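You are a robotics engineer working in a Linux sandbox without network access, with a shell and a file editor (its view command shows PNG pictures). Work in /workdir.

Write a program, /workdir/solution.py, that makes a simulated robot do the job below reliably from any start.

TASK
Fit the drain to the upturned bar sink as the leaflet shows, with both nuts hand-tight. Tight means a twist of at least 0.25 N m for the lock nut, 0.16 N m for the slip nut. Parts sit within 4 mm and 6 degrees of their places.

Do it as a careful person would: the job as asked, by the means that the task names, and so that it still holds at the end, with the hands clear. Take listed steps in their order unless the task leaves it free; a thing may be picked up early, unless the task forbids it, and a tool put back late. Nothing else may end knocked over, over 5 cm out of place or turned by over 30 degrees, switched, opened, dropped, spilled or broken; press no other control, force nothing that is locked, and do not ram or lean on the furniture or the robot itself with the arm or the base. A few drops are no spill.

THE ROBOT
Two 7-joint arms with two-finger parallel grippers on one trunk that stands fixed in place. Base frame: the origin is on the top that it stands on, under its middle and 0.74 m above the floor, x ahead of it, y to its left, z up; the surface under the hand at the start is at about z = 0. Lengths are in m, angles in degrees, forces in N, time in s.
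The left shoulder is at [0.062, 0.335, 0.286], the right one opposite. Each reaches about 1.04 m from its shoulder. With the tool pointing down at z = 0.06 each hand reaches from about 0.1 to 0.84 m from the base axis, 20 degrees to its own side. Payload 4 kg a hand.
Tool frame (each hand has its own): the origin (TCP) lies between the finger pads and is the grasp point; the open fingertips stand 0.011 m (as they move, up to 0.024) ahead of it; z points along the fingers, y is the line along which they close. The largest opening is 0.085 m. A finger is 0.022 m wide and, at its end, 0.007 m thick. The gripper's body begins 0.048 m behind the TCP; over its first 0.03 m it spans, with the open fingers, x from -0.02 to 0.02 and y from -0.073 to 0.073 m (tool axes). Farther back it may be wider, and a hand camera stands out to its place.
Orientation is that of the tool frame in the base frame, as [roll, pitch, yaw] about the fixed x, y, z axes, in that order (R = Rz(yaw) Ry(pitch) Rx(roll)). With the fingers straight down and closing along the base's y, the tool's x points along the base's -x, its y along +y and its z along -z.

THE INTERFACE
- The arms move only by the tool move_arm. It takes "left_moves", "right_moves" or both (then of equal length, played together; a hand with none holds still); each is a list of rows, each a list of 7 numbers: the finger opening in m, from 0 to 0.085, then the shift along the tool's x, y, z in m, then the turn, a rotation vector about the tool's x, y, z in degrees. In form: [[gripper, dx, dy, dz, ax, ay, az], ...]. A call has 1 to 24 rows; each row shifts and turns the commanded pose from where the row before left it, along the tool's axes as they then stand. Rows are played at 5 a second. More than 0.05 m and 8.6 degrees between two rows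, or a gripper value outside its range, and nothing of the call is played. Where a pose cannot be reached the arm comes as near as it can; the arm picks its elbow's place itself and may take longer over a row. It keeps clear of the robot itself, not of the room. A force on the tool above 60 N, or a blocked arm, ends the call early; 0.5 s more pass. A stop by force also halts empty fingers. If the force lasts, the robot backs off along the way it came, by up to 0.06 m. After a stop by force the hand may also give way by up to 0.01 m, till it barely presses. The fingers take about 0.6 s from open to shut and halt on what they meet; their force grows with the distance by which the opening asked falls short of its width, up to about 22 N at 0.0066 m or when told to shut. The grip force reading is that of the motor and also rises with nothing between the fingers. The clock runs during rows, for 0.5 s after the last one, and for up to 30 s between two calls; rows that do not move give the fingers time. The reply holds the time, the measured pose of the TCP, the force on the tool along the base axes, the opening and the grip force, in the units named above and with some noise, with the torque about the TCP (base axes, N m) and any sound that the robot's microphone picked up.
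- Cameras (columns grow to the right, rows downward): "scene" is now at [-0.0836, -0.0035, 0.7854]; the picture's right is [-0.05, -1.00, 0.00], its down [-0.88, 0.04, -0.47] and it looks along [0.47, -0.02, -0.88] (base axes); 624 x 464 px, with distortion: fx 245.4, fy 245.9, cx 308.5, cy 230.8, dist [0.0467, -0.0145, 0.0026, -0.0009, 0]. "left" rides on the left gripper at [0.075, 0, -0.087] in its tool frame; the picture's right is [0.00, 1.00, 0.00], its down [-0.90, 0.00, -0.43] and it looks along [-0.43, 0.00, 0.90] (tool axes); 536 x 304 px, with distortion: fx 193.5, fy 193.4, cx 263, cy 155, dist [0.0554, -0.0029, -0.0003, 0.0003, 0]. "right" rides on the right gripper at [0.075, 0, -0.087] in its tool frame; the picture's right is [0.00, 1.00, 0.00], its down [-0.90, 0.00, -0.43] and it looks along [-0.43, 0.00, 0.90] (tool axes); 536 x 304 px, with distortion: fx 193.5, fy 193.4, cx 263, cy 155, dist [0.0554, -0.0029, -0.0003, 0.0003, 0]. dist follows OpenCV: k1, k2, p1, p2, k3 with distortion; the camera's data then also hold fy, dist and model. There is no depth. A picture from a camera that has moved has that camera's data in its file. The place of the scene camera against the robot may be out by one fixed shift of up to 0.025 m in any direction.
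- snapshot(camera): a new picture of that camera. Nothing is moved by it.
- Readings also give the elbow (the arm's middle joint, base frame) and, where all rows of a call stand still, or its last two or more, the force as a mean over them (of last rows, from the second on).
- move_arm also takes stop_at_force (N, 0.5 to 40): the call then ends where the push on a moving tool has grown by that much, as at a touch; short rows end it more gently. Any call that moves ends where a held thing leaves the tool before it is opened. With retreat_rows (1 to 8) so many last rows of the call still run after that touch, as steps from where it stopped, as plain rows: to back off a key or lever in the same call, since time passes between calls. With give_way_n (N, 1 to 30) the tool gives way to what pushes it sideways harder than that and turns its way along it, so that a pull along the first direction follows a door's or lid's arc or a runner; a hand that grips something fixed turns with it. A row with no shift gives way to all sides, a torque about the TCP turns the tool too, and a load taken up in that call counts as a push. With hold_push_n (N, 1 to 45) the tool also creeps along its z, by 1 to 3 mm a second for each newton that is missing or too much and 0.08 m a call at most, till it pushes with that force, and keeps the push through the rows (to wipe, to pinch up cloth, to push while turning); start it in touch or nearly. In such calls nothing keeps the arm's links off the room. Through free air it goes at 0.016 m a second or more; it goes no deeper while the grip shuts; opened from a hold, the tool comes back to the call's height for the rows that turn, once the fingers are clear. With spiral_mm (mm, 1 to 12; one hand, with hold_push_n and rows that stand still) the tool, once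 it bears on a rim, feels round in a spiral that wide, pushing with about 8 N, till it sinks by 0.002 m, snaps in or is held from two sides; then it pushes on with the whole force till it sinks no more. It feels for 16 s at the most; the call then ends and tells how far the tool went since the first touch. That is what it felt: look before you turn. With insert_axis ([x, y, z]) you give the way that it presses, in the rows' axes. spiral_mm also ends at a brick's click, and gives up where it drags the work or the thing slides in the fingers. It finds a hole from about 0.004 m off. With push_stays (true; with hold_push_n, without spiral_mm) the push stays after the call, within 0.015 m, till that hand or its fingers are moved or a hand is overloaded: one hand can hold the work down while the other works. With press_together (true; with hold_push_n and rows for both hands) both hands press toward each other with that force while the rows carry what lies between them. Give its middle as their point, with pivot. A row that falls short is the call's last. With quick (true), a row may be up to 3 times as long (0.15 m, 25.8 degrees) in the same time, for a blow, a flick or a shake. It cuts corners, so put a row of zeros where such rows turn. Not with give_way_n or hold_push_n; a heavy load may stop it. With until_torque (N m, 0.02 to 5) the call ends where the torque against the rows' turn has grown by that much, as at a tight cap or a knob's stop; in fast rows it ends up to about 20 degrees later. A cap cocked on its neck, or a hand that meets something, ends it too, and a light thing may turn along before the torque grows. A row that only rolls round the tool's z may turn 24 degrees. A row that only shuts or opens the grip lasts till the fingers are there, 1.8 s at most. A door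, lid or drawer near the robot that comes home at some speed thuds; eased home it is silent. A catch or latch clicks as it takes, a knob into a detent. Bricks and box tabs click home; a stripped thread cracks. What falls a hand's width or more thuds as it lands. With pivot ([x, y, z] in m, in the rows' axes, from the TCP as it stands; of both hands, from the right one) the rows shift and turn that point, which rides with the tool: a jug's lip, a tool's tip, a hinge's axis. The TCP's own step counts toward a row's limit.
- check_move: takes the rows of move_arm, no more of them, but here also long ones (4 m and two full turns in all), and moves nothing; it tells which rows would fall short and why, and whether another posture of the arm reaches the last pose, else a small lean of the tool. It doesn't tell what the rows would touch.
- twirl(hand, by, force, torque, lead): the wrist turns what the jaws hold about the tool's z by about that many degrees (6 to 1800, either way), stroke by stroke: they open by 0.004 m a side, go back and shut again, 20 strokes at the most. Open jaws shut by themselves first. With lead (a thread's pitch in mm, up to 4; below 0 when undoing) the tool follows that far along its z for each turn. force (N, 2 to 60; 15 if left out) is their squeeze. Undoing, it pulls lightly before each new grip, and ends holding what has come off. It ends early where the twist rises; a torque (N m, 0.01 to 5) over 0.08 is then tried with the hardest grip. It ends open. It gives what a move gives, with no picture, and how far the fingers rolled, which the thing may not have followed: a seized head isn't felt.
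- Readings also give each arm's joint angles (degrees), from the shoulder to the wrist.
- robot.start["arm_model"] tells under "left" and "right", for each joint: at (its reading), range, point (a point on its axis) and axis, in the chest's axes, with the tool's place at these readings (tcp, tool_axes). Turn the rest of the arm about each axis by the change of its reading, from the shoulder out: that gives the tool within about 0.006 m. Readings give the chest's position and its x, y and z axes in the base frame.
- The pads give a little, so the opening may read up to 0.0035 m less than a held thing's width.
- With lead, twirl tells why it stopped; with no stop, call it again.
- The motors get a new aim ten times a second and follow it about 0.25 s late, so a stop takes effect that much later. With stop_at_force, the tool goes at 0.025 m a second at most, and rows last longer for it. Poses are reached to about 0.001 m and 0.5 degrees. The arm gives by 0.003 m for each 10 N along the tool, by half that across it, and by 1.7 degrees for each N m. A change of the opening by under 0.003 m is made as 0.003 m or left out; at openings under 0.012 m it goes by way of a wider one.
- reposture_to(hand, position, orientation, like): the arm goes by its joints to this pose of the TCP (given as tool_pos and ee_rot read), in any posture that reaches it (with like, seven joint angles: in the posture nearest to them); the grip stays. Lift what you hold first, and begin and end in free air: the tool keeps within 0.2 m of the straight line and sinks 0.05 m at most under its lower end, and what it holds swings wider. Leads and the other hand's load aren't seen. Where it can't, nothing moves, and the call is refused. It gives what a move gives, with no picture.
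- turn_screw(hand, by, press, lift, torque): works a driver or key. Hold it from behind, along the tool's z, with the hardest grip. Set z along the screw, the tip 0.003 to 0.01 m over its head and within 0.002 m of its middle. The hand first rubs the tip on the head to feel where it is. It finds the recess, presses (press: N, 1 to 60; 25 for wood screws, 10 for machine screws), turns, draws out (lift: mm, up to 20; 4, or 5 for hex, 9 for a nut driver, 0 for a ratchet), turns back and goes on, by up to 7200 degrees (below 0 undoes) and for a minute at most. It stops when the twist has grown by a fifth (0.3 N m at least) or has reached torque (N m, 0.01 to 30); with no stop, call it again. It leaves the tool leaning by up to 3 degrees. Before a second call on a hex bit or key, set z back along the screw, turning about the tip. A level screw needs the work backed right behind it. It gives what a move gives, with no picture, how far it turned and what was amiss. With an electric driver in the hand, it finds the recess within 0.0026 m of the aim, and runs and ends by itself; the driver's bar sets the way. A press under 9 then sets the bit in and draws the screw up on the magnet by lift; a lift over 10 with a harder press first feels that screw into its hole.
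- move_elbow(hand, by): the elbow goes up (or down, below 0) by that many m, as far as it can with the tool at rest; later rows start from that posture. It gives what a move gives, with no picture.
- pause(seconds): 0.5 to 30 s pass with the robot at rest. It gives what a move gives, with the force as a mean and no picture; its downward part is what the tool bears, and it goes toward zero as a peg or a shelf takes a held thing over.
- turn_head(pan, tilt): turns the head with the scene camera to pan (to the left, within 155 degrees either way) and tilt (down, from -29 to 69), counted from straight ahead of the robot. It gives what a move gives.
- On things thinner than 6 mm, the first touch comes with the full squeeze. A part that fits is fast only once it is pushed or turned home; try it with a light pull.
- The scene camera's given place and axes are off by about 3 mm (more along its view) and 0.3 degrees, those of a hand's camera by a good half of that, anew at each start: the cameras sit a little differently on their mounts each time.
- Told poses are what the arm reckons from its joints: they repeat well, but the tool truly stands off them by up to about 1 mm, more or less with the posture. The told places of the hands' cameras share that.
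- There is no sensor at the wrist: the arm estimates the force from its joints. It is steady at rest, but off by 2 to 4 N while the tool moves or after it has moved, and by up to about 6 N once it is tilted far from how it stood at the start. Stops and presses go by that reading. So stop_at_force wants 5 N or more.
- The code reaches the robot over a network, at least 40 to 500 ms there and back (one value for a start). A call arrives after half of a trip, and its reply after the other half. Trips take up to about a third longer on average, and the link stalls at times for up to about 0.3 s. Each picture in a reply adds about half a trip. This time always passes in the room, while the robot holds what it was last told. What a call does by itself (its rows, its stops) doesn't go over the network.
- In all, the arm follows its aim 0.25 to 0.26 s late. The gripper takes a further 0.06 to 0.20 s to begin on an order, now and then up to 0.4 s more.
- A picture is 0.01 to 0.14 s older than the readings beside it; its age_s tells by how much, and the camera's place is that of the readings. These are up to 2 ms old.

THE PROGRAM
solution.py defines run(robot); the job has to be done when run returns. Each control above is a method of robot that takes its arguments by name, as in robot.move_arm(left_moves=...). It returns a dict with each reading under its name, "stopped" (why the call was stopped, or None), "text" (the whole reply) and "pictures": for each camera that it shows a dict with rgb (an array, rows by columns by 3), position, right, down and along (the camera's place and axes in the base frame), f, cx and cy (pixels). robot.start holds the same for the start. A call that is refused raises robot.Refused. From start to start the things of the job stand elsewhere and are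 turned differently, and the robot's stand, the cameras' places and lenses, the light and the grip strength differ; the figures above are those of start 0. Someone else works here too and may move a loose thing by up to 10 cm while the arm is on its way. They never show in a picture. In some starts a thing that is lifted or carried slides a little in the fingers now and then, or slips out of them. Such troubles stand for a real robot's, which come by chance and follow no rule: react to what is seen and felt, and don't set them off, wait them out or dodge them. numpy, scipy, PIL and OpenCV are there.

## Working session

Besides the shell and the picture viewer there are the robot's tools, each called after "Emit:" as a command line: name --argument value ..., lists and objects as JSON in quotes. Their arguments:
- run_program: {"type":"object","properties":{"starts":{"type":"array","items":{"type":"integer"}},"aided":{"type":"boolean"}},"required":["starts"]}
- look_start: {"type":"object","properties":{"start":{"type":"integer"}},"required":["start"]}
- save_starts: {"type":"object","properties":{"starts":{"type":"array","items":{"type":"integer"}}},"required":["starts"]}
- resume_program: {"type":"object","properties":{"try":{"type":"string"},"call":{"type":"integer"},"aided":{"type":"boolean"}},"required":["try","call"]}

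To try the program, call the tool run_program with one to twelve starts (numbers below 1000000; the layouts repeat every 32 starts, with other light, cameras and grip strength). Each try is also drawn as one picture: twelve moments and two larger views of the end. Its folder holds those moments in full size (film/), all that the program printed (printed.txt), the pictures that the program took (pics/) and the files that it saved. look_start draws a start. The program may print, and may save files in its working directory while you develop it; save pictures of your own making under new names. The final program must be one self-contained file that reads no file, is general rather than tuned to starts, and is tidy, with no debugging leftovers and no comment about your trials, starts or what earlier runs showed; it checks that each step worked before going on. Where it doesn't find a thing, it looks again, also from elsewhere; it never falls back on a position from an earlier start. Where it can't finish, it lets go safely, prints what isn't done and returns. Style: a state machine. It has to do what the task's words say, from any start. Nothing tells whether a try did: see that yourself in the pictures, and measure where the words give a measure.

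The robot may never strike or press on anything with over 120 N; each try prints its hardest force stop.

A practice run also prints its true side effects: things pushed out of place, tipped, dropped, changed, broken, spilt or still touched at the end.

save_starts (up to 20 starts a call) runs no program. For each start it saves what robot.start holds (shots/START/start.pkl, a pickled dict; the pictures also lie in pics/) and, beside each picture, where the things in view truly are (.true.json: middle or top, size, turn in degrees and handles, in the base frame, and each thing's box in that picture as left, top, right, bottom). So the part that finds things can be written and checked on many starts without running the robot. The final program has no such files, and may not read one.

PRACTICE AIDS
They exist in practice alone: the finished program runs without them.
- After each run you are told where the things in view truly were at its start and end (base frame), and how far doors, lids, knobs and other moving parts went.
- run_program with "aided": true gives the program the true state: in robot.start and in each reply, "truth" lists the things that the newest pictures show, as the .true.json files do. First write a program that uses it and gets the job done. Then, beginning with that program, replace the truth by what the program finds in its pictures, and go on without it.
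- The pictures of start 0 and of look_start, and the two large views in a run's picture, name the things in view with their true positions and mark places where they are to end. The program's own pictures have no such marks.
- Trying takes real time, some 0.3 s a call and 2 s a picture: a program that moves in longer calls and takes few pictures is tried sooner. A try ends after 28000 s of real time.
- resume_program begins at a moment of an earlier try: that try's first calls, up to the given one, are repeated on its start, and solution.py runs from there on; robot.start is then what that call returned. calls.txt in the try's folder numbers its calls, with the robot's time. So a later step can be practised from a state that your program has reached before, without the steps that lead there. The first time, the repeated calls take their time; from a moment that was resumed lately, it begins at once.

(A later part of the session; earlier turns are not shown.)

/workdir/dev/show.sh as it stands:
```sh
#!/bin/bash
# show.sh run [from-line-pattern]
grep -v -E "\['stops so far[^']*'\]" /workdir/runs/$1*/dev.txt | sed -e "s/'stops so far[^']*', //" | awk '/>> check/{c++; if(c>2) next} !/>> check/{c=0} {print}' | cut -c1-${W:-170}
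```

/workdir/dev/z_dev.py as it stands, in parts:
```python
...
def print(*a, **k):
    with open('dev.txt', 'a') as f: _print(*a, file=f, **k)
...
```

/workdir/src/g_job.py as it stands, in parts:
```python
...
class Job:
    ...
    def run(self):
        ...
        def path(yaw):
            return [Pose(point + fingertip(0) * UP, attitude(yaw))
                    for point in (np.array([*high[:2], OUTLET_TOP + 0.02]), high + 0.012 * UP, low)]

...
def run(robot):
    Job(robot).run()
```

```bash
cd /workdir && for f in runs/{085,091,100,102}_*/dev.txt; do echo -n "$(basename $(dirname $f)): "; grep -E "twirl" $f | head -14 | awk '{match($0,/rolled: [0-9.]+/); printf "%d%s ", substr($0,RSTART+8,RLENGTH-8), ($0~/twist/?"T":($0~/nothing/?"N":""))}'; echo; done; W=170 dev/show.sh 102_start25 | awk '/== carry \[lock nut\]/{f=1} f' | head -150
```

```text
085_start65: 360 360 360 360 11T 
085_start66: 360 360 360 360 11T 
085_start67: 360 360 360 360 27T 
085_start68: 360 360 360 360 11T 
085_start69: 360 360 360 360 17T 
085_start70: 360 360 360 360 11T 
085_start71: 360 360 360 360 11T 
085_start72: 360 360 360 360 2T 
085_start73: 360 360 360 360 2T 
085_start74: 360 360 360 360 72T 
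085_start75: 360 360 360 360 55T 
085_start76: 360 360 360 360 70T 
091_start77: 360 360 360 360 2T 
091_start78: 360 360 360 360 2T 
091_start79: 360 360 360 360 2T 
091_start80: 360 360 360 360 11T 
091_start81: 360 360 360 360 1T 
091_start82: 360 360 360 360 17T 
091_start83: 360 360 360 360 12T 
091_start84: 
091_start85: 360 360 360 360 17T 
091_start86: 360 360 360 360 11T 
091_start87: 360 360 360 360 31T 
091_start88: 360 360 360 360 11T 
100_start108: 360 360 360 360 21T 
100_start18: 360 360 360 360 11T 
100_start19: 360 360 360 360 31T 
100_start23: 360 360 360 360 11T 
100_start26: 360 360 360 360 2T 
100_start5: 360 360 360 360 17T 
100_start7: 360 360 360 360 11T 
100_start9: 360 360 360 360 2T 
102_start12: 0N 10T 0T 10T 1T 0T 12T 14T 0T 0T 31T 0N 1T 1T 
102_start14: 360 360 360 360 11T 
102_start2: 360 360 360 360 11T 
102_start21: 360 360 360 360 11T 
102_start25: 1N 360 360 360 360 11T 
102_start28: 360 360 360 360 11T 
102_start31: 
102_start7: 360 360 360 360 11T 
== carry [lock nut] call 180 t=305
   ## DROP lock nut from [ 0.357 -0.029  0.241]
Setback: the lock nut slipped out of the jaws.
== recover [lock nut] call 184 t=314
== check [lock nut] call 186 t=316
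    189 left travel [ 0.397 -0.051  0.288] yaw -30 lean -12 q [42, 38, -9, 57, 2, 96, -20]
    190 locate_sink True [360.2, -29.9] yaw 89.9 err [0.2, 0.1]
    190 fit_seated lock nut [0.0, 0.0, 0.0] tilt 0 true [0.36, -0.032, 0.189] [0.169, 0.209] tilt 23 yaw -121.0
== tighten_lock_nut [lock nut] call 190 t=320
    193 left travel [ 0.36  -0.03   0.245] yaw -45 lean 0 q [41, 26, -13, 86, 6, 70, -10]
    194 locate_sink True [359.9, -29.7] yaw 90.0 err [-0.1, 0.3]
    196 left feel_toward False left [-0.6, -0.1, 0.2] F [-0.7, -2.5, 0.4]
     >> 197 twirl ['fingers rolled: 1.0', 'strokes: 1', 'stopped: the grip shut on nothing']
Setback: the nut could not be turned: the grip shut on nothing.
== recover [lock nut] call 198 t=347
== check [lock nut] call 200 t=349
    204 left travel [ 0.36  -0.072  0.288] yaw -90 lean -12 q [56, 35, -1, 62, 7, 93, 32]
    205 locate_sink True [357.0, -31.6] yaw 90.0 err [0.0, 0.4]
    205 fit_seated lock nut None true [0.319, -0.058, 0.154] [0.122, 0.185] tilt 59 yaw -124.0
    208 left travel [ 0.305 -0.062  0.279] yaw -150 lean -22 q [63, 25, -14, 84, 28, 79, 67]
    209 locate_sink True [357.1, -32.3] yaw 90.0 err [0.1, -0.3]
    209 fit_seated lock nut None true [0.319, -0.058, 0.154] [0.122, 0.185] tilt 59 yaw -124.0
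    209 best_match lock nut e3 0.89 at [322.3, -55.9, 151.0] tilt 60 err [0.1, -0.1, -0.7] (true tilt 59)
    212 left travel [ 0.322 -0.106  0.326] yaw -90 lean 0 q [57, 28, -3, 67, 2, 86, 30]
    213 best_match lock nut W e3 0.92 at [322.0, -58.1, 156.5] tilt 60 err [-0.3, -2.3, 4.7] (true tilt 59)
The lock nut is not in its place.
== fetch [lock nut] call 213 t=368
== pick [lock nut] call 213 t=368
    217 right travel [ 0.35 -0.62  0.38] yaw -45 lean 0 q [-54, 14, -12, 78, 3, 89, -2]
    220 left travel [ 0.273 -0.092  0.226] yaw -145 lean -40 q [80, 39, -8, 80, 38, 87, 47]
    221 again 0.71 at [322.7, -58.5, 156.5] tilt 60 err [0.5, -2.7, 4.7] (true tilt 59)
    221 best_match lock nut W e3 0.89 at [318.4, -58.4, 154.9] tilt 77 err [-4.2, -2.8, 2.0] (true tilt 59)
== pick [lock nut] call 221 t=384
    224 left travel [ 0.269 -0.091  0.224] yaw -146 lean -40 q [80, 39, -8, 81, 38, 86, 47]
    225 again 0.95 at [317.9, -58.4, 154.9] tilt 77 err [-4.9, -2.7, 2.0] (true tilt 59)
    227 left feel_toward False left [0.0, 0.2, -0.3] F [-0.5, -2.5, 1.2]
    230 again 0.87 at [318.1, -57.7, 153.8] tilt 83 err [-4.7, -1.9, 0.4] (true tilt 59)
    231 left grasp opening 0.0572 force 22.6 held [-1.7, 0.0, 15.5] slant 37
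== set_aside [lock nut] call 233 t=404
    239 left travel [ 0.07  -0.175  0.065] yaw -180 lean 37 q [67, 52, -4, 86, -36, 62, 134]
    240 left feel_toward False left [1.3, 0.3, -2.1] F [-0.1, -1.5, 7.1] foot 0.0131
== find [lock nut] call 242 t=422
    247 left travel [ 0.045 -0.185  0.181] yaw -150 lean 10 q [91, 31, 8, 89, -15, 56, 73]
    248 best_match lock nut e3 0.88 at [59.8, -176.5, 0.0] tilt 0 err [-0.2, -0.5, -0.5] (true tilt 0)
== fetch [lock nut] call 248 t=431
== pick [lock nut] call 248 t=431
    251 left travel [ 0.06  -0.177  0.096] yaw -150 lean -0 q [97, 40, 12, 91, -10, 50, 68]
    252 again 0.89 at [60.9, -175.7, 0.0] tilt 0 err [0.9, 0.3, -0.5] (true tilt 0)
    255 left feel_toward False left [0.0, 0.0, 0.4] F [-0.4, -1.9, 1.5]
    257 again 0.85 at [60.3, -175.6, -0.0] tilt 0 err [0.3, 0.4, -0.5] (true tilt 0)
    258 left grasp opening 0.0576 force 22.4 held [-0.1, 0.0, 21.2] slant -0
== carry [lock nut] call 260 t=449
    265 left travel [ 0.357 -0.032  0.239] yaw -135 lean -0 q [52, 25, 2, 87, 0, 68, 85]
== lower [lock nut] call 265 t=459
    266 fit_held kept at [356.9, -32.2, 218.2] tilt 0 err [0.9, 0.8, -0.3] (true tilt 0)
    266 locate_sink True [357.0, -31.6] yaw 90.0 err [-0.0, 0.4]
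     >> 268 move_arm ['stopped in row 8 (left hand): the force on the tool changed by as much as was asked; the commanded pose now li']
    268 left feel_toward True left [-0.4, 0.0, -3.5] F [1.1, -2.2, 1.5] foot 0.1825
== check [lock nut] call 270 t=467
    273 left travel [ 0.357 -0.074  0.288] yaw -90 lean -12 q [63, 35, 12, 62, 0, 93, 37]
    274 locate_sink True [356.8, -31.8] yaw 90.0 err [-0.2, 0.2]
    274 fit_seated lock nut [0.0, 0.0, 0.0] tilt 0 true [0.357, -0.032, 0.187] [0.183, 0.192] tilt 0 yaw -150.0
== tighten_lock_nut [lock nut] call 274 t=471
    278 left travel [ 0.357 -0.032  0.245] yaw -45 lean 0 q [51, 25, 1, 86, -1, 69, -5]
    279 locate_sink True [356.3, -32.1] yaw 89.9 err [-0.7, -0.1]
    281 left feel_toward False left [-0.1, 0.2, 0.3] F [0.9, -1.8, 0.7]
     >> 282 twirl ['fingers rolled: 360.0', 'strokes: 3']
    284 locate_sink True [356.4, -31.7] yaw 89.9 err [-0.6, 0.3]
    286 left feel_toward False left [-0.3, 0.4, -0.3] F [-0.1, -0.8, 1.5]
     >> 287 twirl ['fingers rolled: 360.0', 'strokes: 3']
    289 locate_sink True [356.1, -31.7] yaw 90.0 err [-0.9, 0.3]
    292 left feel_toward False left [-0.1, 0.3, 0.2] F [1.5, -1.7, 0.9]
     >> 293 twirl ['fingers rolled: 360.0', 'strokes: 3']
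    295 locate_sink True [356.3, -31.7] yaw 89.9 err [-0.7, 0.3]
    297 left feel_toward False left [0.1, 0.5, -0.3] F [0.7, -1.5, 1.2]
     >> 298 twirl ['fingers rolled: 360.0', 'strokes: 3']
    300 locate_sink True [356.4, -32.0] yaw 90.0 err [-0.6, 0.0]
    302 left feel_toward False left [-0.1, 0.5, 0.5] F [1.4, -2.5, 0.6]
     >> 303 twirl ['fingers rolled: 11.0', 'strokes: 2', 'stopped: the twist at the wrist rose to the torque asked for']
== find [tailpiece washer] call 305 t=625
    308 right travel [ 0.06 -0.58  0.38] yaw -90 lean 0 q [-77, -9, 11, 101, 2, 88, -2]
    311 left travel [ 0.262 -0.401  0.179] yaw -75 lean 25 q [67, 52, -17, 55, 18, 49, -9]
    312 best_match tailpiece washer e3 0.98 at [268.7, -428.0, 0.0] tilt 0 err [0.7, 0.0, -0.2] (true tilt 0)
== fetch [tailpiece washer] call 312 t=636
== pick [tailpiece washer] call 312 t=636
    317 left travel [0.301 0.395 0.38 ] yaw 15 lean 0 q [-3, -9, 10, 101, 2, 88, -2]
    321 right travel [ 0.285 -0.438  0.103] yaw -30 lean -16 q [-41, 26, -18, 124, 8, 47, -12]
    322 again 0.94 at [265.5, -426.7, 0.0] tilt 0 err [-2.5, 1.3, -0.2] (true tilt 0)
    325 right feel_toward False left [0.4, 0.4, -0.6] F [1.4, -0.9, 0.8]
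    328 again 0.87 at [265.2, -426.7, -0.0] tilt 0 err [-2.8, 1.3, -0.3] (true tilt 0)
    329 right grasp opening 0.0341 force 22.2 held [10.1, 0.0, 28.8] slant -16
== carry [tailpiece washer] call 331 t=668
    336 right travel [ 0.355 -0.031  0.249] yaw -30 lean -16 q [32, 23, -4, 91, -14, 73, -61]
== lower [tailpiece washer] call 336 t=679
    337 fit_held kept at [356.4, -32.1, 217.8] tilt 0 err [-2.6, -0.1, -0.4] (true tilt 0)
    337 locate_sink True [355.2, -32.6] yaw 89.9 err [-1.8, -0.6]
     >> 340 move_arm ['stopped in row 6 (right hand): the force on the tool changed by as much as was asked; the commanded pose now l']
    340 right feel_toward True left [0.2, -0.7, -2.7] F [0.8, -0.5, 3.3] foot 0.1897
== check [tailpiece washer] call 342 t=687
    345 right travel [ 0.392 -0.054  0.296] yaw -30 lean -12 q [30, 22, -2, 83, -10, 81, -60]
    346 locate_sink True [355.6, -32.8] yaw 90.0 err [-1.4, -0.8]
    346 fit_seated tailpiece washer [0.0, 0.0, 0.0] tilt 0 true [0.357, -0.032, 0.196] [0.191, 0.202] tilt 0 yaw 68.0
== find [tailpiece] call 346 t=690
    349 right travel [ 0.53  -0.331  0.175] yaw -30 lean 0 q [4, 29, 6, 93, -3, 58, -27]
    350 best_match tailpiece e3 0.92 at [484.4, -306.1, 0.0] tilt 0 err [-1.6, -0.1, 0.0] (true tilt 0)
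== fetch [tailpiece] call 350 t=696
== pick [tailpiece] call 350 t=696
    353 right travel [ 0.484 -0.306  0.143] yaw -30 lean -0 q [7, 27, 5, 105, -3, 49, -30]
    354 again 0.97 at [484.4, -306.1, 0.0] tilt 0 err [-1.6, -0.1, 0.0] (true tilt 0)
    357 right feel_toward False left [-0.2, -0.0, 0.4] F [0.4, -0.3, 1.3]
    359 again 0.89 at [484.0, -305.9, -0.0] tilt 0 err [-2.0, 0.1, -0.0] (true tilt 0)
    360 right grasp opening 0.0376 force 22.8 held [-0.8, 0.0, 67.8] slant 0
== carry [tailpiece] call 362 t=717
   ## DROP tailpiece from [ 0.356 -0.033  0.369]
Setback: the tailpiece slipped out of the jaws.
== recover [tailpiece] call 365 t=722
== check [tailpiece] call 367 t=725
    370 right travel [ 0.392 -0.054  0.3  ] yaw -30 lean -12 q [32, 21, 0, 82, -10, 82, -60]
    371 locate_sink True [355.5, -33.0] yaw 90.0 err [-1.5, -1.0]
    371 fit_seated tailpiece None true [0.634, 0.142, 0.023] [-0.006, 0.052] tilt 93 yaw -51.0
    374 right travel [ 0.392 -0.012  0.3  ] yaw 30 lean -12 q [35, 31, -12, 68, 3, 94, -17]
    375 locate_sink True [355.3, -32.7] yaw 90.1 err [-1.7, -0.7]
    375 fit_seated tailpiece None true [0.634, 0.142, 0.023] [-0.006, 0.052] tilt 93 yaw -51.0
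    375 best_match tailpiece e3 0.62 at [301.5, -99.0, 150.1] tilt 74 err [-296.5, -235.1, 137.4] (true tilt 93)
    379 right travel [ 0.301 -0.049  0.325] yaw 90 lean 0 q [47, 9, -2, 94, 0, 78, 40]
    380 best_match tailpiece W e3 0.00 ([0.634, 0.142, 0.023], 93)
The tailpiece is not in its place.
    380 fit_seated tailpiece washer [0.0, 0.0, 0.0] tilt 0 true [0.357, -0.033, 0.196] [0.191, 0.202] tilt 0 yaw 72.0
== find [tailpiece] call 380 t=749
    383 left travel [0.277 0.455 0.38 ] yaw 30 lean 0 q [-10, -10, 16, 101, 3, 88, -4]
    386 right travel [0.356 0.017 0.377] yaw 90 lean 0 q [48, 20, -2, 69, 1, 91, 40]
    387 locate_sink True [354.9, -32.6] yaw 90.1 err [-2.1, -0.6]
    387 best_match tailpiece e3 0.71 at [357.0, 31.1, 254.8] tilt 130 err [-276.8, -140.1, 207.5] (true tilt 93)
    390 right travel [0.373 0.041 0.435] yaw 30 lean 10 q [56, 17, 7, 63, 1, 90, -20]
    391 best_match tailpiece W e3 0.59 at [293.9, 147.3, 22.0] tilt 90 err [-343.9, 43.1, -1.0] (true tilt 93)
    398 right travel [ 0.277 -0.455  0.38 ] yaw -30 lean 0 q [-29, -9, 1, 101, 0, 88, 0]
    399 best_match tailpiece e1 0.33 at [593.3, 129.9, 0.0] tilt 0 err [-40.7, -12.1, 15.0] (true tilt 93)
    401 best_match tailpiece e3 0.74 at [-86.0, 550.6, 40.0] tilt 90 err [-719.6, 370.6, 17.0] (true tilt 93)
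    410 left travel [-0.038  0.564  0.175] yaw 15 lean 0 q [-103, 4, 11, 131, -1, 45, 100]
    411 best_match tailpiece e3 0.65 at [-91.2, 342.4, 22.0] tilt 90
    414 right travel [ 0.35 -0.62  0.38] yaw -45 lean 0 q [-37, 13, 11, 78, -2, 89, 3]
    427 left travel [0.005 0.246 0.377] yaw -45 lean 0 q [76, -33, -14, 113, -8, 99, -45]
    428 best_match tailpiece W e3 0.37 at [-37.9, 506.1, 21.5] tilt 9
    430 best_match tailpiece e3 0.67 at [713.3, 103.5, 22.0] tilt 90
   ## NEAR 434 right find {'drain leaflet': (np.float64(0.009), [0.706, 0.077, 0.249])}
   ## NEAR 435 right find {'drain leaflet': (np.float64(0.014), [0.706, 0.077, 0.249])}
    436 right travel [0.706 0.077 0.249] yaw 75 lean 25 q [24, 59, -4, 27, -16, 78, 50]
    437 best_match tailpiece e3 0.57 at [715.7, 169.0, 40.0] tilt 88 err [79.6, -10.9, 18.5] (true tilt 93)
   ## NEAR 438 right find {'drain leaflet': (np.float64(0.009), [0.677, 0.052, 0.271])}
    444 right travel [ 0.35 -0.62  0.38] yaw -45 lean 0 q [-44, 13, 2, 78, 0, 89, 1]
```

```bash
cd /workdir && python3 - <<'E'
import glob,re,os
seen=set()
for f in sorted(glob.glob('runs/*/dev.txt')):
    L=open(f).read().split('\n'); run=os.path.basename(os.path.dirname(f))
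    if int(run[:3])<30: continue
    for i,l in enumerate(L):
        if 'slipped out' in l and not any('## DROP' in x for x in L[max(0,i-3):i]):
            st=[x for x in L[:i] if x.startswith('==')][-1]; prev=[x for x in L[max(0,i-2):i] if '>>' in x]
            nxt=[x for x in L[i:i+25] if 'best_match' in x or 'fit_seated' in x][:1]
            key=(run[9:],l,st.split()[1])
            if key in seen: continue
            seen.add(key)
            print(run,st[3:50],'|',(prev[-1].strip()[3:45] if prev else ''),'|',(re.sub(r'.* at ','',nxt[0])[:32] if nxt else ''))
E
```

```text
032_start4 place [friction ring] call 203 t=370 | 205 move_arm ['heard: thud', 'stopped in r |     210 best_match friction ring
034_start3 place [slip nut] call 300 t=568 | 302 move_arm ['heard: thud', 'stopped in r | [439.7, -619.7, -0.0] tilt 0 err
035_start12 place [slip nut] call 300 t=605 | 302 move_arm ['heard: thud', 'stopped in r | [387.1, -453.2, 0.0] tilt 0 err 
035_start16 place [slip nut] call 338 t=689 | 340 move_arm ['heard: thud', 'stopped in r | [367.1, -291.0, 0.0] tilt 0 err 
035_start19 pick [lock shell] call 120 t=193 | 139 move_arm ['stopped in row 3 (left hand | [359.4, -322.1, 0.0] tilt 0 err 
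037_start12 pick [tailpiece] call 525 t=1740 | 537 move_arm ['stopped in row 3 (left hand | 
039_start22 pick [lock shell] call 116 t=186 | 139 move_arm ['stopped in row 3 (left hand | [302.8, -261.7, -0.0] tilt 0 err
039_start23 place [lock nut] call 178 t=270 | 180 move_arm ['stopped in row 22 (right ha |     186 fit_seated lock nut None
039_start23 place [tailpiece] call 295 t=520 | 297 move_arm ['heard: thud', 'stopped in r | [364.9, -365.2, 0.0] tilt 0 err 
039_start26 pick [slip nut] call 311 t=554 | 323 move_arm ['stops so far: 1, the hardes | [385.9, -491.9, -0.0] tilt 0 err
040_start22 place [slip nut] call 324 t=625 | 326 move_arm ['heard: thud', 'stopped in r | [155.4, -147.1, 0.0] tilt 0 err 
040_start22 pick [slip nut] call 331 t=631 | 342 move_arm ['stopped in row 2 (left hand | [162.8, -138.2, 0.0] tilt 0 err 
040_start26 pick [lock nut] call 150 t=216 | 163 move_arm ['stopped in row 3 (right han | [554.6, -254.8, -0.0] tilt 0 err
040_start26 place [lock nut] call 181 t=262 | 183 move_arm ['stopped in row 15 (right ha |     189 fit_seated lock nut None
040_start27 pick [rubber gasket] call 33 t=59 | 65 move_arm ['stopped in row 3 (right hand | [320.1, 327.9, 18.0] tilt 0 err 
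040_start29 place [tailpiece washer] call 238 t=516 | 240 move_arm ['stopped in row 5 (right han | [414.4, -386.3, 0.0] tilt 0 err 
040_start31 place [lock shell] call 136 t=200 | 138 move_arm ['stopped in row 4 (right han | [141.3, 47.5, 0.0] tilt 0 err [-
040_start31 pick [lock nut] call 175 t=245 | 187 move_arm ['stopped in row 2 (right han | [354.3, -146.2, -0.0] tilt 0 err
041_start29 set_aside [tailpiece washer] call 41 t=597 | 43 move_arm ['stopped in row 7 (right hand | [499.5, -442.0, 11.5] tilt 180
044_start7 set_aside [lock shell] call 108 t=583 | 110 move_arm ['stopped in row 4 (right han | [438.0, 63.0, 42.0] tilt 180
044_start7 pick [lock shell] call 116 t=593 |  | [423.9, 71.1, 42.0] tilt 180 err
046_start26 place [rubber gasket] call 60 t=96 |  | [176.4, 305.4, 8.4] tilt 14 err 
046_start28 place [tailpiece] call 282 t=538 | 284 move_arm ['stopped in row 4 (right han | [469.6, -316.0, 22.0] tilt 90 er
046_start37 place [lock shell] call 132 t=221 | 134 move_arm ['heard: thud', 'stopped in r | [405.8, -442.8, 0.0] tilt 0 err 
048_start34 place [slip nut] call 315 t=532 | 317 move_arm ['heard: thud', 'stopped in r | [291.7, -292.8, 21.6] tilt 8 err
048_start47 place [slip nut] call 398 t=878 | 419 move_arm ['stopped in row 6 (right han |     425 fit_seated slip nut [0.0
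053_start55 place [lock nut] call 181 t=322 | 183 move_arm ['stopped in row 1 (right han | [632.0, -208.0, 0.0] tilt 0 err 
053_start55 set_aside [slip nut] call 353 t=690 | 357 move_arm ['heard: thud', 'stopped in r | [588.2, -21.9, 0.0] tilt 0
053_start57 pick [lock nut] call 165 t=248 | 177 move_arm ['stopped in row 3 (left hand | [394.2, -282.1, -0.0] tilt 0 err
053_start57 place [lock nut] call 195 t=280 | 197 move_arm ['heard: thud', 'stopped in r | [395.4, -265.7, 0.0] tilt 0 err 
053_start62 place [friction ring] call 99 t=148 | 101 move_arm ['heard: thud', 'stopped in r | [386.9, 146.0, 0.0] tilt 0 err [
053_start62 place [lock nut] call 221 t=337 | 223 move_arm ['heard: thud', 'stopped in r | [378.4, -431.0, 0.0] tilt 0 err 
053_start64 place [lock nut] call 163 t=261 | 165 move_arm ['stopped in row 7 (right han | [574.4, -95.4, 0.0] tilt 0 err [
085_start67 place [lock nut] call 162 t=241 | 164 move_arm ['stopped in row 5 (right han | [304.8, -463.8, 0.0] tilt 0 err 
085_start74 place [friction ring] call 92 t=147 | 94 move_arm ['stopped in row 5 (right hand | [372.6, 142.6, 13.2] tilt 10 err
085_start76 pick [slip nut] call 477 t=794 | 489 move_arm ['stopped in row 3 (right han | [585.4, -57.5, 0.0] tilt 0 err [
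085_start76 place [tailpiece washer] call 609 t=1002 | 611 move_arm ['heard: thud', 'stopped in r |     617 fit_seated tailpiece was
085_start76 set_aside [tailpiece washer] call 641 t=1046 | 644 move_arm ['heard: thud', 'stopped in r | [307.5, 227.9, 3.8] tilt 22 err 
091_start77 pick [friction ring] call 63 t=95 | 75 move_arm ['stopped in row 3 (left hand) | [395.6, 239.0, 18.0] tilt 0 err 
091_start77 carry [friction ring] call 93 t=137 | 95 move_arm ['stopped in row 1 (left hand) | [390.7, 237.3, 18.0] tilt 0 err 
091_start77 carry [lock shell] call 152 t=204 | 154 move_arm ['stopped in row 4 (left hand | [301.7, -281.8, 0.0] tilt 0 err 
091_start77 pick [lock nut] call 251 t=328 | 262 move_arm ['stopped in row 3 (right han | [448.0, -412.8, 0.0] tilt 0 err 
091_start82 pick [lock nut] call 170 t=240 | 181 move_arm ['stopped in row 3 (right han | [452.0, -473.7, 0.0] tilt 0 err 
091_start83 carry [tailpiece] call 296 t=540 | 298 move_arm ['stopped in row 5 (right han | [514.0, -342.5, 22.0] tilt 90 er
091_start83 set_aside [tailpiece] call 319 t=571 | 323 move_arm ['heard: thud', 'stopped in r | [492.0, -316.4, 22.0] tilt 90 er
091_start85 carry [lock nut] call 185 t=285 | 187 move_arm ['stopped in row 4 (right han | [531.2, -248.5, 0.0] tilt 0 err 
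091_start85 carry [tailpiece washer] call 285 t=517 | 288 move_arm ['stopped in row 6 (right han |     297 fit_seated tailpiece was
091_start87 carry [slip nut] call 323 t=605 | 325 move_arm ['heard: thud', 'stopped in r | [449.2, -284.3, -0.0] tilt 0 err
100_start108 carry [rubber gasket] call 81 t=131 | 83 move_arm ['stopped in row 8 (right hand | [297.1, 249.0, 13.8] tilt 15 err
100_start108 pick [slip nut] call 415 t=726 | 437 move_arm ['stopped in row 3 (left hand | [259.7, -546.2, 0.0] tilt 0 err 
100_start19 pick [lock nut] call 190 t=287 | 202 move_arm ['stopped in row 3 (left hand |     208 fit_seated lock nut None
100_start23 pick [rubber gasket] call 28 t=43 | 62 move_arm ['stopped in row 3 (right hand | [200.3, 364.6, 18.0] tilt 0 err 
100_start23 carry [tailpiece washer] call 295 t=518 | 297 move_arm ['stopped in row 4 (right han | [400.0, -250.9, 11.5] tilt 180 e
100_start26 pick [tailpiece washer] call 240 t=467 | 266 move_arm ['stopped in row 3 (left hand | [208.4, -418.1, 0.0] tilt 0 err 
102_start12 carry [lock shell] call 136 t=209 | 138 move_arm ['stopped in row 1 (right han | [361.3, -338.8, 0.0] tilt 0 err 
102_start28 carry [rubber gasket] call 96 t=147 | 98 move_arm ['stopped in row 1 (right hand | [249.9, 197.4, 4.6] tilt 16 err 
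102_start28 carry [friction ring] call 151 t=222 | 153 move_arm ['stopped in row 6 (right han | [331.8, 195.9, 4.4] tilt 12 err 
```

```bash
cd /workdir && grep -E "best_match tailpiece|again|== |Setback|grasp" runs/102_start25/dev.txt | awk '/ 437 best/{f=1} f' | cut -c1-150 | awk '/err \[-?[0-9]\.[0-9], -?[0-9]\.[0-9]|Setback|==|again|grasp/' | head -40; echo; for s in 21 31; do echo "-- $s"; W=150 dev/show.sh 102_start$s | grep -v ">> check" | awk '/## DROP (slip nut|lock shell)/{f=1} f' | head -24; done
```

```text
== fetch [tailpiece] call 623 t=1544
== pick [tailpiece] call 623 t=1544
    636 again 0.15 at [207.0, 337.1, 22.0] tilt 90
== find [tailpiece] call 636 t=1581
== fetch [tailpiece] call 666 t=1689
== pick [tailpiece] call 666 t=1689
    672 again -0.14 at [270.2, 226.8, 42.1] tilt 62
== find [tailpiece] call 672 t=1707
== fetch [tailpiece] call 683 t=1742
== pick [tailpiece] call 683 t=1742
    695 again 0.69 at [210.1, 334.9, 17.4] tilt 87
Setback: the fingers met something on the way to the tailpiece.
== recover [tailpiece] call 698 t=1794
== find [tailpiece] call 701 t=1797
== fetch [tailpiece] call 709 t=1818
== pick [tailpiece] call 709 t=1818
    719 again -0.06 at [292.7, 226.2, 37.6] tilt 63
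== find [tailpiece] call 719 t=1849
== fetch [tailpiece] call 779 t=2075
== pick [tailpiece] call 779 t=2075
    785 again 0.53 at [578.5, 299.5, 34.3] tilt 55
== pick [tailpiece] call 785 t=2097
    789 again 0.65 at [582.1, 320.4, 42.8] tilt 63
    794 again 0.15 at [588.6, 319.4, 42.8] tilt 63
== find [tailpiece] call 795 t=2153
== fetch [tailpiece] call 982 t=2834
== pick [tailpiece] call 982 t=2834
    987 again 0.04 at [187.1, 214.5, 62.5] tilt 108
== find [tailpiece] call 987 t=2853
== fetch [tailpiece] call 1067 t=3126
== pick [tailpiece] call 1067 t=3126
    1072 again 0.08 at [234.3, 183.3, 39.2] tilt 74
== find [tailpiece] call 1072 t=3140
== fetch [tailpiece] call 1084 t=3176
== pick [tailpiece] call 1084 t=3176
    1094 again 0.20 at [204.9, 332.2, 24.5] tilt 93
== find [tailpiece] call 1094 t=3205
== fetch [tailpiece] call 1103 t=3236
== pick [tailpiece] call 1103 t=3236
    1114 again -0.05 at [292.6, 228.2, 48.3] tilt 99

-- 21
   ## DROP slip nut from [ 0.362 -0.051  0.348]
     >> 386 move_arm ['heard: thud']
Setback: the slip nut slipped out of the jaws.
== recover [slip nut] call 386 t=629
     >> 387 move_arm ['heard: thud']
== check [slip nut] call 388 t=631
    392 left travel [ 0.359 -0.072  0.297] yaw -90 lean -12 q [62, 35, 10, 61, 2, 94, 36]
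    393 locate_sink True [358.5, -30.9] yaw 89.9 err [-1.5, -0.9]
    393 fit_seated slip nut None true [0.782, -1.057, -0.732] [-0.74, -0.725] tilt 180 yaw -149.0
    396 left travel [ 0.306 -0.061  0.288] yaw -150 lean -22 q [71, 24, -1, 83, 22, 78, 72]
    397 locate_sink True [358.1, -30.8] yaw 90.0 err [-1.9, -0.8]
    397 fit_seated slip nut None true [0.782, -1.057, -0.732] [-0.74, -0.725] tilt 180 yaw -149.0
    397 best_match slip nut e3 0.52 at [382.6, 51.8, 144.6] tilt 42 err [-402.8, 1112.5, 882.2] (true tilt 180)
The slip nut is not in its place.
    397 fit_seated tailpiece [0.0, 0.0, 0.0] tilt 0 true [0.36, -0.029, 0.233] [0.195, 0.271] tilt 0 yaw -32.0
== find [slip nut] call 397 t=638
    401 left travel [ 0.372 -0.031  0.45 ] yaw -105 lean 25 q [38, 14, 5, 68, -25, 89, 71]
    402 locate_sink True [359.1, -31.5] yaw 89.9 err [-0.9, -1.5]
    402 best_match slip nut e3 0.65 at [362.3, -32.7, 219.2] tilt 28 err [-422.7, 1026.0, 957.9] (true tilt 180)
    405 left travel [ 0.342 -0.013  0.399] yaw -45 lean 25 q [55, 0, 3, 95, 3, 60, -8]
    406 best_match slip nut W e3 0.79 at [363.8, -32.9, 216.4] tilt 30 err [-421.7, 1025.3, 954.9] (true tilt 180)
== fetch [slip nut] call 406 t=658
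== pick [slip nut] call 406 t=658
    411 left travel [0.301 0.395 0.38 ] yaw 15 lean 0 q [-7, -9, 7, 101, 1, 88, -1]
-- 31
   ## DROP lock shell from [0.252 0.158 0.268]
     >> 133 move_arm ['heard: thud, thud']
Setback: the lock shell slipped out of the jaws.
== recover [lock shell] call 133 t=190
== find [lock shell] call 134 t=191
    137 right travel [0.269 0.167 0.374] yaw 30 lean 10 q [76, 26, 9, 62, 2, 85, -38]
    138 locate_sink True [374.3, 149.9] yaw 45.3 err [-0.7, 0.9]
    138 best_match lock shell e3 0.62 at [366.9, 155.8, 189.0] tilt 62 err [179.3, -680.6, 902.8] (true tilt 122)
    141 right travel [0.367 0.127 0.368] yaw 90 lean 25 q [43, 19, -5, 78, -16, 65, 47]
    142 best_match lock shell W e3 0.00 ([0.129, 0.835, -0.704], 122)
    145 right travel [ 0.301 -0.265  0.38 ] yaw 15 lean 0 q [27, -9, 10, 101, 2, 88, -2]
    146 best_match lock shell e1 0.24 at [105.5, 450.5, -0.0] tilt 0 err [-89.5, -391.5, 725.0] (true tilt 122)
    148 best_match lock shell e3 0.44 at [662.0, 83.3, 42.9] tilt 55 err [456.7, -744.9, 758.9] (true tilt 122)
    153 left travel [0.605 0.14  0.238] yaw 135 lean 0 q [22, 40, 7, 62, -4, 79, -151]
    154 best_match lock shell e3 0.39 at [506.8, 172.8, 144.4] tilt 19 err [318.6, -670.3, 868.3] (true tilt 122)
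    158 left travel [0.35 0.62 0.38] yaw 45 lean 0 q [-60, 14, -20, 78, 5, 89, -5]
    160 best_match lock shell e3 0.61 at [-81.2, -384.7, 48.3] tilt 119
    164 right travel [ 0.47 -0.33  0.38] yaw 0 lean 0 q [3, 11, 1, 82, 2, 85, -1]
    173 left travel [-0.081 -0.356  0.179] yaw -90 lean 25 q [98, 44, -12, 72, 22, 42, -28]
    174 best_match lock shell e3 0.37 at [15.7, -495.6, 68.0] tilt 67
    182 left travel [0.35 0.62 0.38] yaw 45 lean 0 q [-44, 13, 1, 78, 0, 89, 1]
    184 best_match lock shell e3 0.69 at [681.8, 188.4, 62.3] tilt 54 err [498.3, -666.2, 778.6] (true tilt 122)
    189 left travel [0.662 0.208 0.249] yaw -45 lean 25 q [0, 31, -5, 80, -18, 50, 50]
    190 best_match lock shell e3 0.44 at [644.3, 349.6, 62.9] tilt 56 err [433.9, -500.5, 778.7] (true tilt 122)
```

```bash
cd /workdir && for f in runs/{091,100,102}_*/dev.txt; do echo -n "$(basename $(dirname $f)): "; grep -E " stroke " $f | awk '{printf "%s%s ", $4, ($5=="True"?"T":"")}'; echo; done; ls dev/x*.py | tr '\n' ' '; grep -l skip_to dev/x*.py | head -3 | xargs tail -n 12; sed -n 80,150p dev/z_dev.py
```

```text
091_start77: 90 90 90 90 90 90 90 90 90 90 90 89 9T 8T 8T 
091_start78: 90 70T 90 67T 74T 84T 60T 90 78T 90T 90 72T 30 68T 25T 15T 
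091_start79: 89T 79T 90 89T 90 90T 88T 88T 90T 85T 30 90T 30 56T 9T 23T 
091_start80: 90 90 79T 90 74T 64T 90 90 90 90 90 90 45T 0T 3T 
091_start81: 90 90 90 90 90 90 90 90 90 90 90 90 11T 14T 2T 
091_start82: 85T 90 90 90T 90 90 90 90 90 90 90 86T 0T 17T 
091_start83: 90 90 90 90 55T 90 90 90 90 90 90 90 43T 22T 30 0T 1T 0T 
091_start84: 
091_start85: 90 90 90 86T 90 90 90 90 90 62T 30 90 68T 25T 4T 
091_start86: 90 90 90 90 90 90 90 90 77T 90T 30 90T 30 41T 3T 5T 
091_start87: 90 90 90T 90T 84T 90 66T 90T 46T 62T 90 78T 30 53T 30 19T 5T 8T 
091_start88: 90 90 39T 90 90 90 90 90 90 55T 90 32T 30 90 30T 3T 20T 
100_start108: 90 90 90 90 90 90 90 90 90 90 90 90 2T 3T 2T 
100_start18: 90 90 90 90 90 90 90 90 90 90 90 89T 14T 4T 
100_start19: 66T 90 90 90 90 90 90 75T 66T 90 90 90 65T 30 0T 30 1T 1T 30 0T 30 0T 1T 1T 
100_start23: 90 90 90 90 90 90 90 90T 90 90 90 90 3T 7T 7T 
100_start26: 90 90 90 90 90 90 90 90 90 90 90 89 10T 10T 8T 
100_start5: 90 90 90 90 90 90 90 90 90 90 90 89T 9T 9T 
100_start7: 56T 44T 72T 90 25T 40T 70T 52T 39T 90 22T 90 33T 38T 42T 90 38T 30 71T 30 16T 27T 7T 
100_start9: 90 90 90 90 90 90 90 90 90 90 90 90 9T 14T 29 6T 8T 29 7T 29T 8T 
102_start12: 
102_start14: 90 90 90 90 90 90 90 90 90 90 90 87T 2T 21T 
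102_start2: 90 54T 84T 90 90 90T 90T 82T 80T 90T 30 90 74T 30 41T 30 2T 30 2T 16T 16T 
102_start21: 
102_start25: 
102_start28: 90 90 90 90 90 90 90 90 90 90 90 90 8T 9T 12T 
102_start31: 
102_start7: 90 90 90 45T 69T 61T 70T 90 90 39T 56T 90 27T 30 27T 30 50T 30 28T 8T 11T 
dev/x1.py dev/x10.py dev/x11.py dev/x12.py dev/x13.py dev/x14.py dev/x15.py dev/x16.py dev/x17.py dev/x18.py dev/x19.py dev/x2.py dev/x20.py dev/x21.py dev/x22.py dev/x23.py dev/x24.py dev/x25.py dev/x26.py dev/x27.py dev/x3.py dev/x4.py dev/x5.py dev/x6.py dev/x7.py dev/x8.py dev/x9.py dev/x_truth.py ==> dev/x11.py <==
DROPS = {}
def dev_main(job):
    skip_to(job, SLIP_NUT)
    job.run()

==> dev/x13.py <==
DROPS = {}
def dev_main(job):
    skip_to(job, SHELL)
    job.run()

==> dev/x2.py <==
            g = jaw_pose(Pose(seen.p, np.eye(3)), goal.yaw, lean, 0.034, grip)
            arm.settle(g)
            if mode != 'shut':
                rows = [[o, 0, 0, 0, 0, 0, 0] for o in (0.044, 0.040, 0.037, 0.034, 0.031, 0.031, 0.031)]
                job.link.call('move_arm', **{arm.name + '_moves': rows}); arm.jaws = 0.031
            if mode != 'soft': arm.set_jaws(0.0)
            F = arm.reading('grasp_force'); o = arm.opening
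            arm.rise(0.02); t = arm.picture().truth[WASHER.name]
            print('RES', lean, grip, mode, 'opening', o, arm.opening, F, 'moved', mm(np.array(t['centre']) - seen.p - [0, 0, 0.0257]), t['tilt'])
            arm.go([g.moved(0.0005 * UP)], step=0.01); arm.set_jaws(0.056); arm.go([goal])
        except Setback as e:
            print('RES', lean, grip, mode, e); arm.aim = arm.pose; arm.set_jaws(0.06); arm.withdraw()
method(Arm, 'stroke', lambda s, r, *a: '%.0f %s opening %.4f Mz %s F %s q %s' % (r[0], r[1], s.opening, s.reading('moment')[2], s.reading('wrist_force'), np.round(s.joints[4:]).astype(int).tolist()))
def state(name):
    f = getattr(Job, name)
    def g(self):
        DEV['state'] = name
        print('== %s [%s] call %d t=%.0f' % (name, self.undone[0].name if self.undone else '', DEV['n'], self.link.readings['clock']))
        return f(self)
    setattr(Job, name, g)
for n in 'survey find pick set_aside carry lower slip_over check fetch press_ring tighten_lock_nut tighten_slip_nut confirm recover finish give_up'.split():
    if hasattr(Job, n): state(n)
def run(robot):
    job = DEV['job'] = Job(robot)
    try:
        if 'dev_main' in globals(): dev_main(job)
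        else: job.run()
    except Exception:
        print(traceback.format_exc()[-1500:]); _print(traceback.format_exc()[-600:])
    _print(*[l[:90] for l in open('dev.txt').read().split('\n') if l.startswith(('Setback', 'The ', 'Not done', 'RES'))][-14:], sep='\n')
ALL = {}
def true_gaps(arm, pose):
    corners = gripper_blocks(arm.jaws_width())
    if arm.load: corners += [arm.held.outward(circle(r, z)) for r, z, _ in arm.load.profile[1::2]]
    balls = np.vstack([np.pad(np.vstack(corners), ((0, 0), (0, 1))), HAND_BALLS])
    w = pose.outward(-WRIST * UP); e = arm.elbows(w)
    P = np.vstack([pose.outward(balls[:, :3]), np.linspace(e, w, 5)]); r = np.append(balls[:, 3], [0.045] * 5)
    out = {}
    for name, t in ALL.items():
        q = (P - t['centre']) @ turn(t['yaw'] * UP); h = np.array(t['size']) / 2
        if name == 'drain leaflet':
            d = np.stack([np.abs(q[:, 0]) - h[0], (np.abs(q[:, 1]) - h[1] * (1 - P[:, 2] / 0.265)) * 0.94, P[:, 2] - 0.265], 1)
        elif name == 'sink clip carton' or (name in ('tailpiece', 'lock shell') and DEV['job'].undone and name != DEV['job'].part.name and name not in [p.name for p in DEV['job'].room.fitted] and t['centre'][2] < 0.06):
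            d = np.abs(q) - h
        else: continue
        out[name] = np.min(length(np.maximum(d, 0)) - r)
    return out
_follow = Arm.follow
def follow(self, poses, *a, **k):
    ALL.update(DEV['truth']); worst = {}
    for a0, b0 in zip([self.aim] + poses, poses):
        for s in (0.5, 1):
            for name, g in true_gaps(self, a0.toward(b0, s)).items():
                if g < worst.get(name, (0.02 if name[0] in 'ds' else 0.006,))[0]: worst[name] = (round(g, 3), np.round(b0.p, 3).tolist())
    if worst: print('   ## NEAR', DEV['n'], self.name, DEV['state'], worst)
    return _follow(self, poses, *a, **k)
Arm.follow = follow
hook('fit_from_above', _held)
hook('tube_offset', lambda r, room, picture, nut: 'NONE (does not show)' if r is None else str(mm(r)))
```

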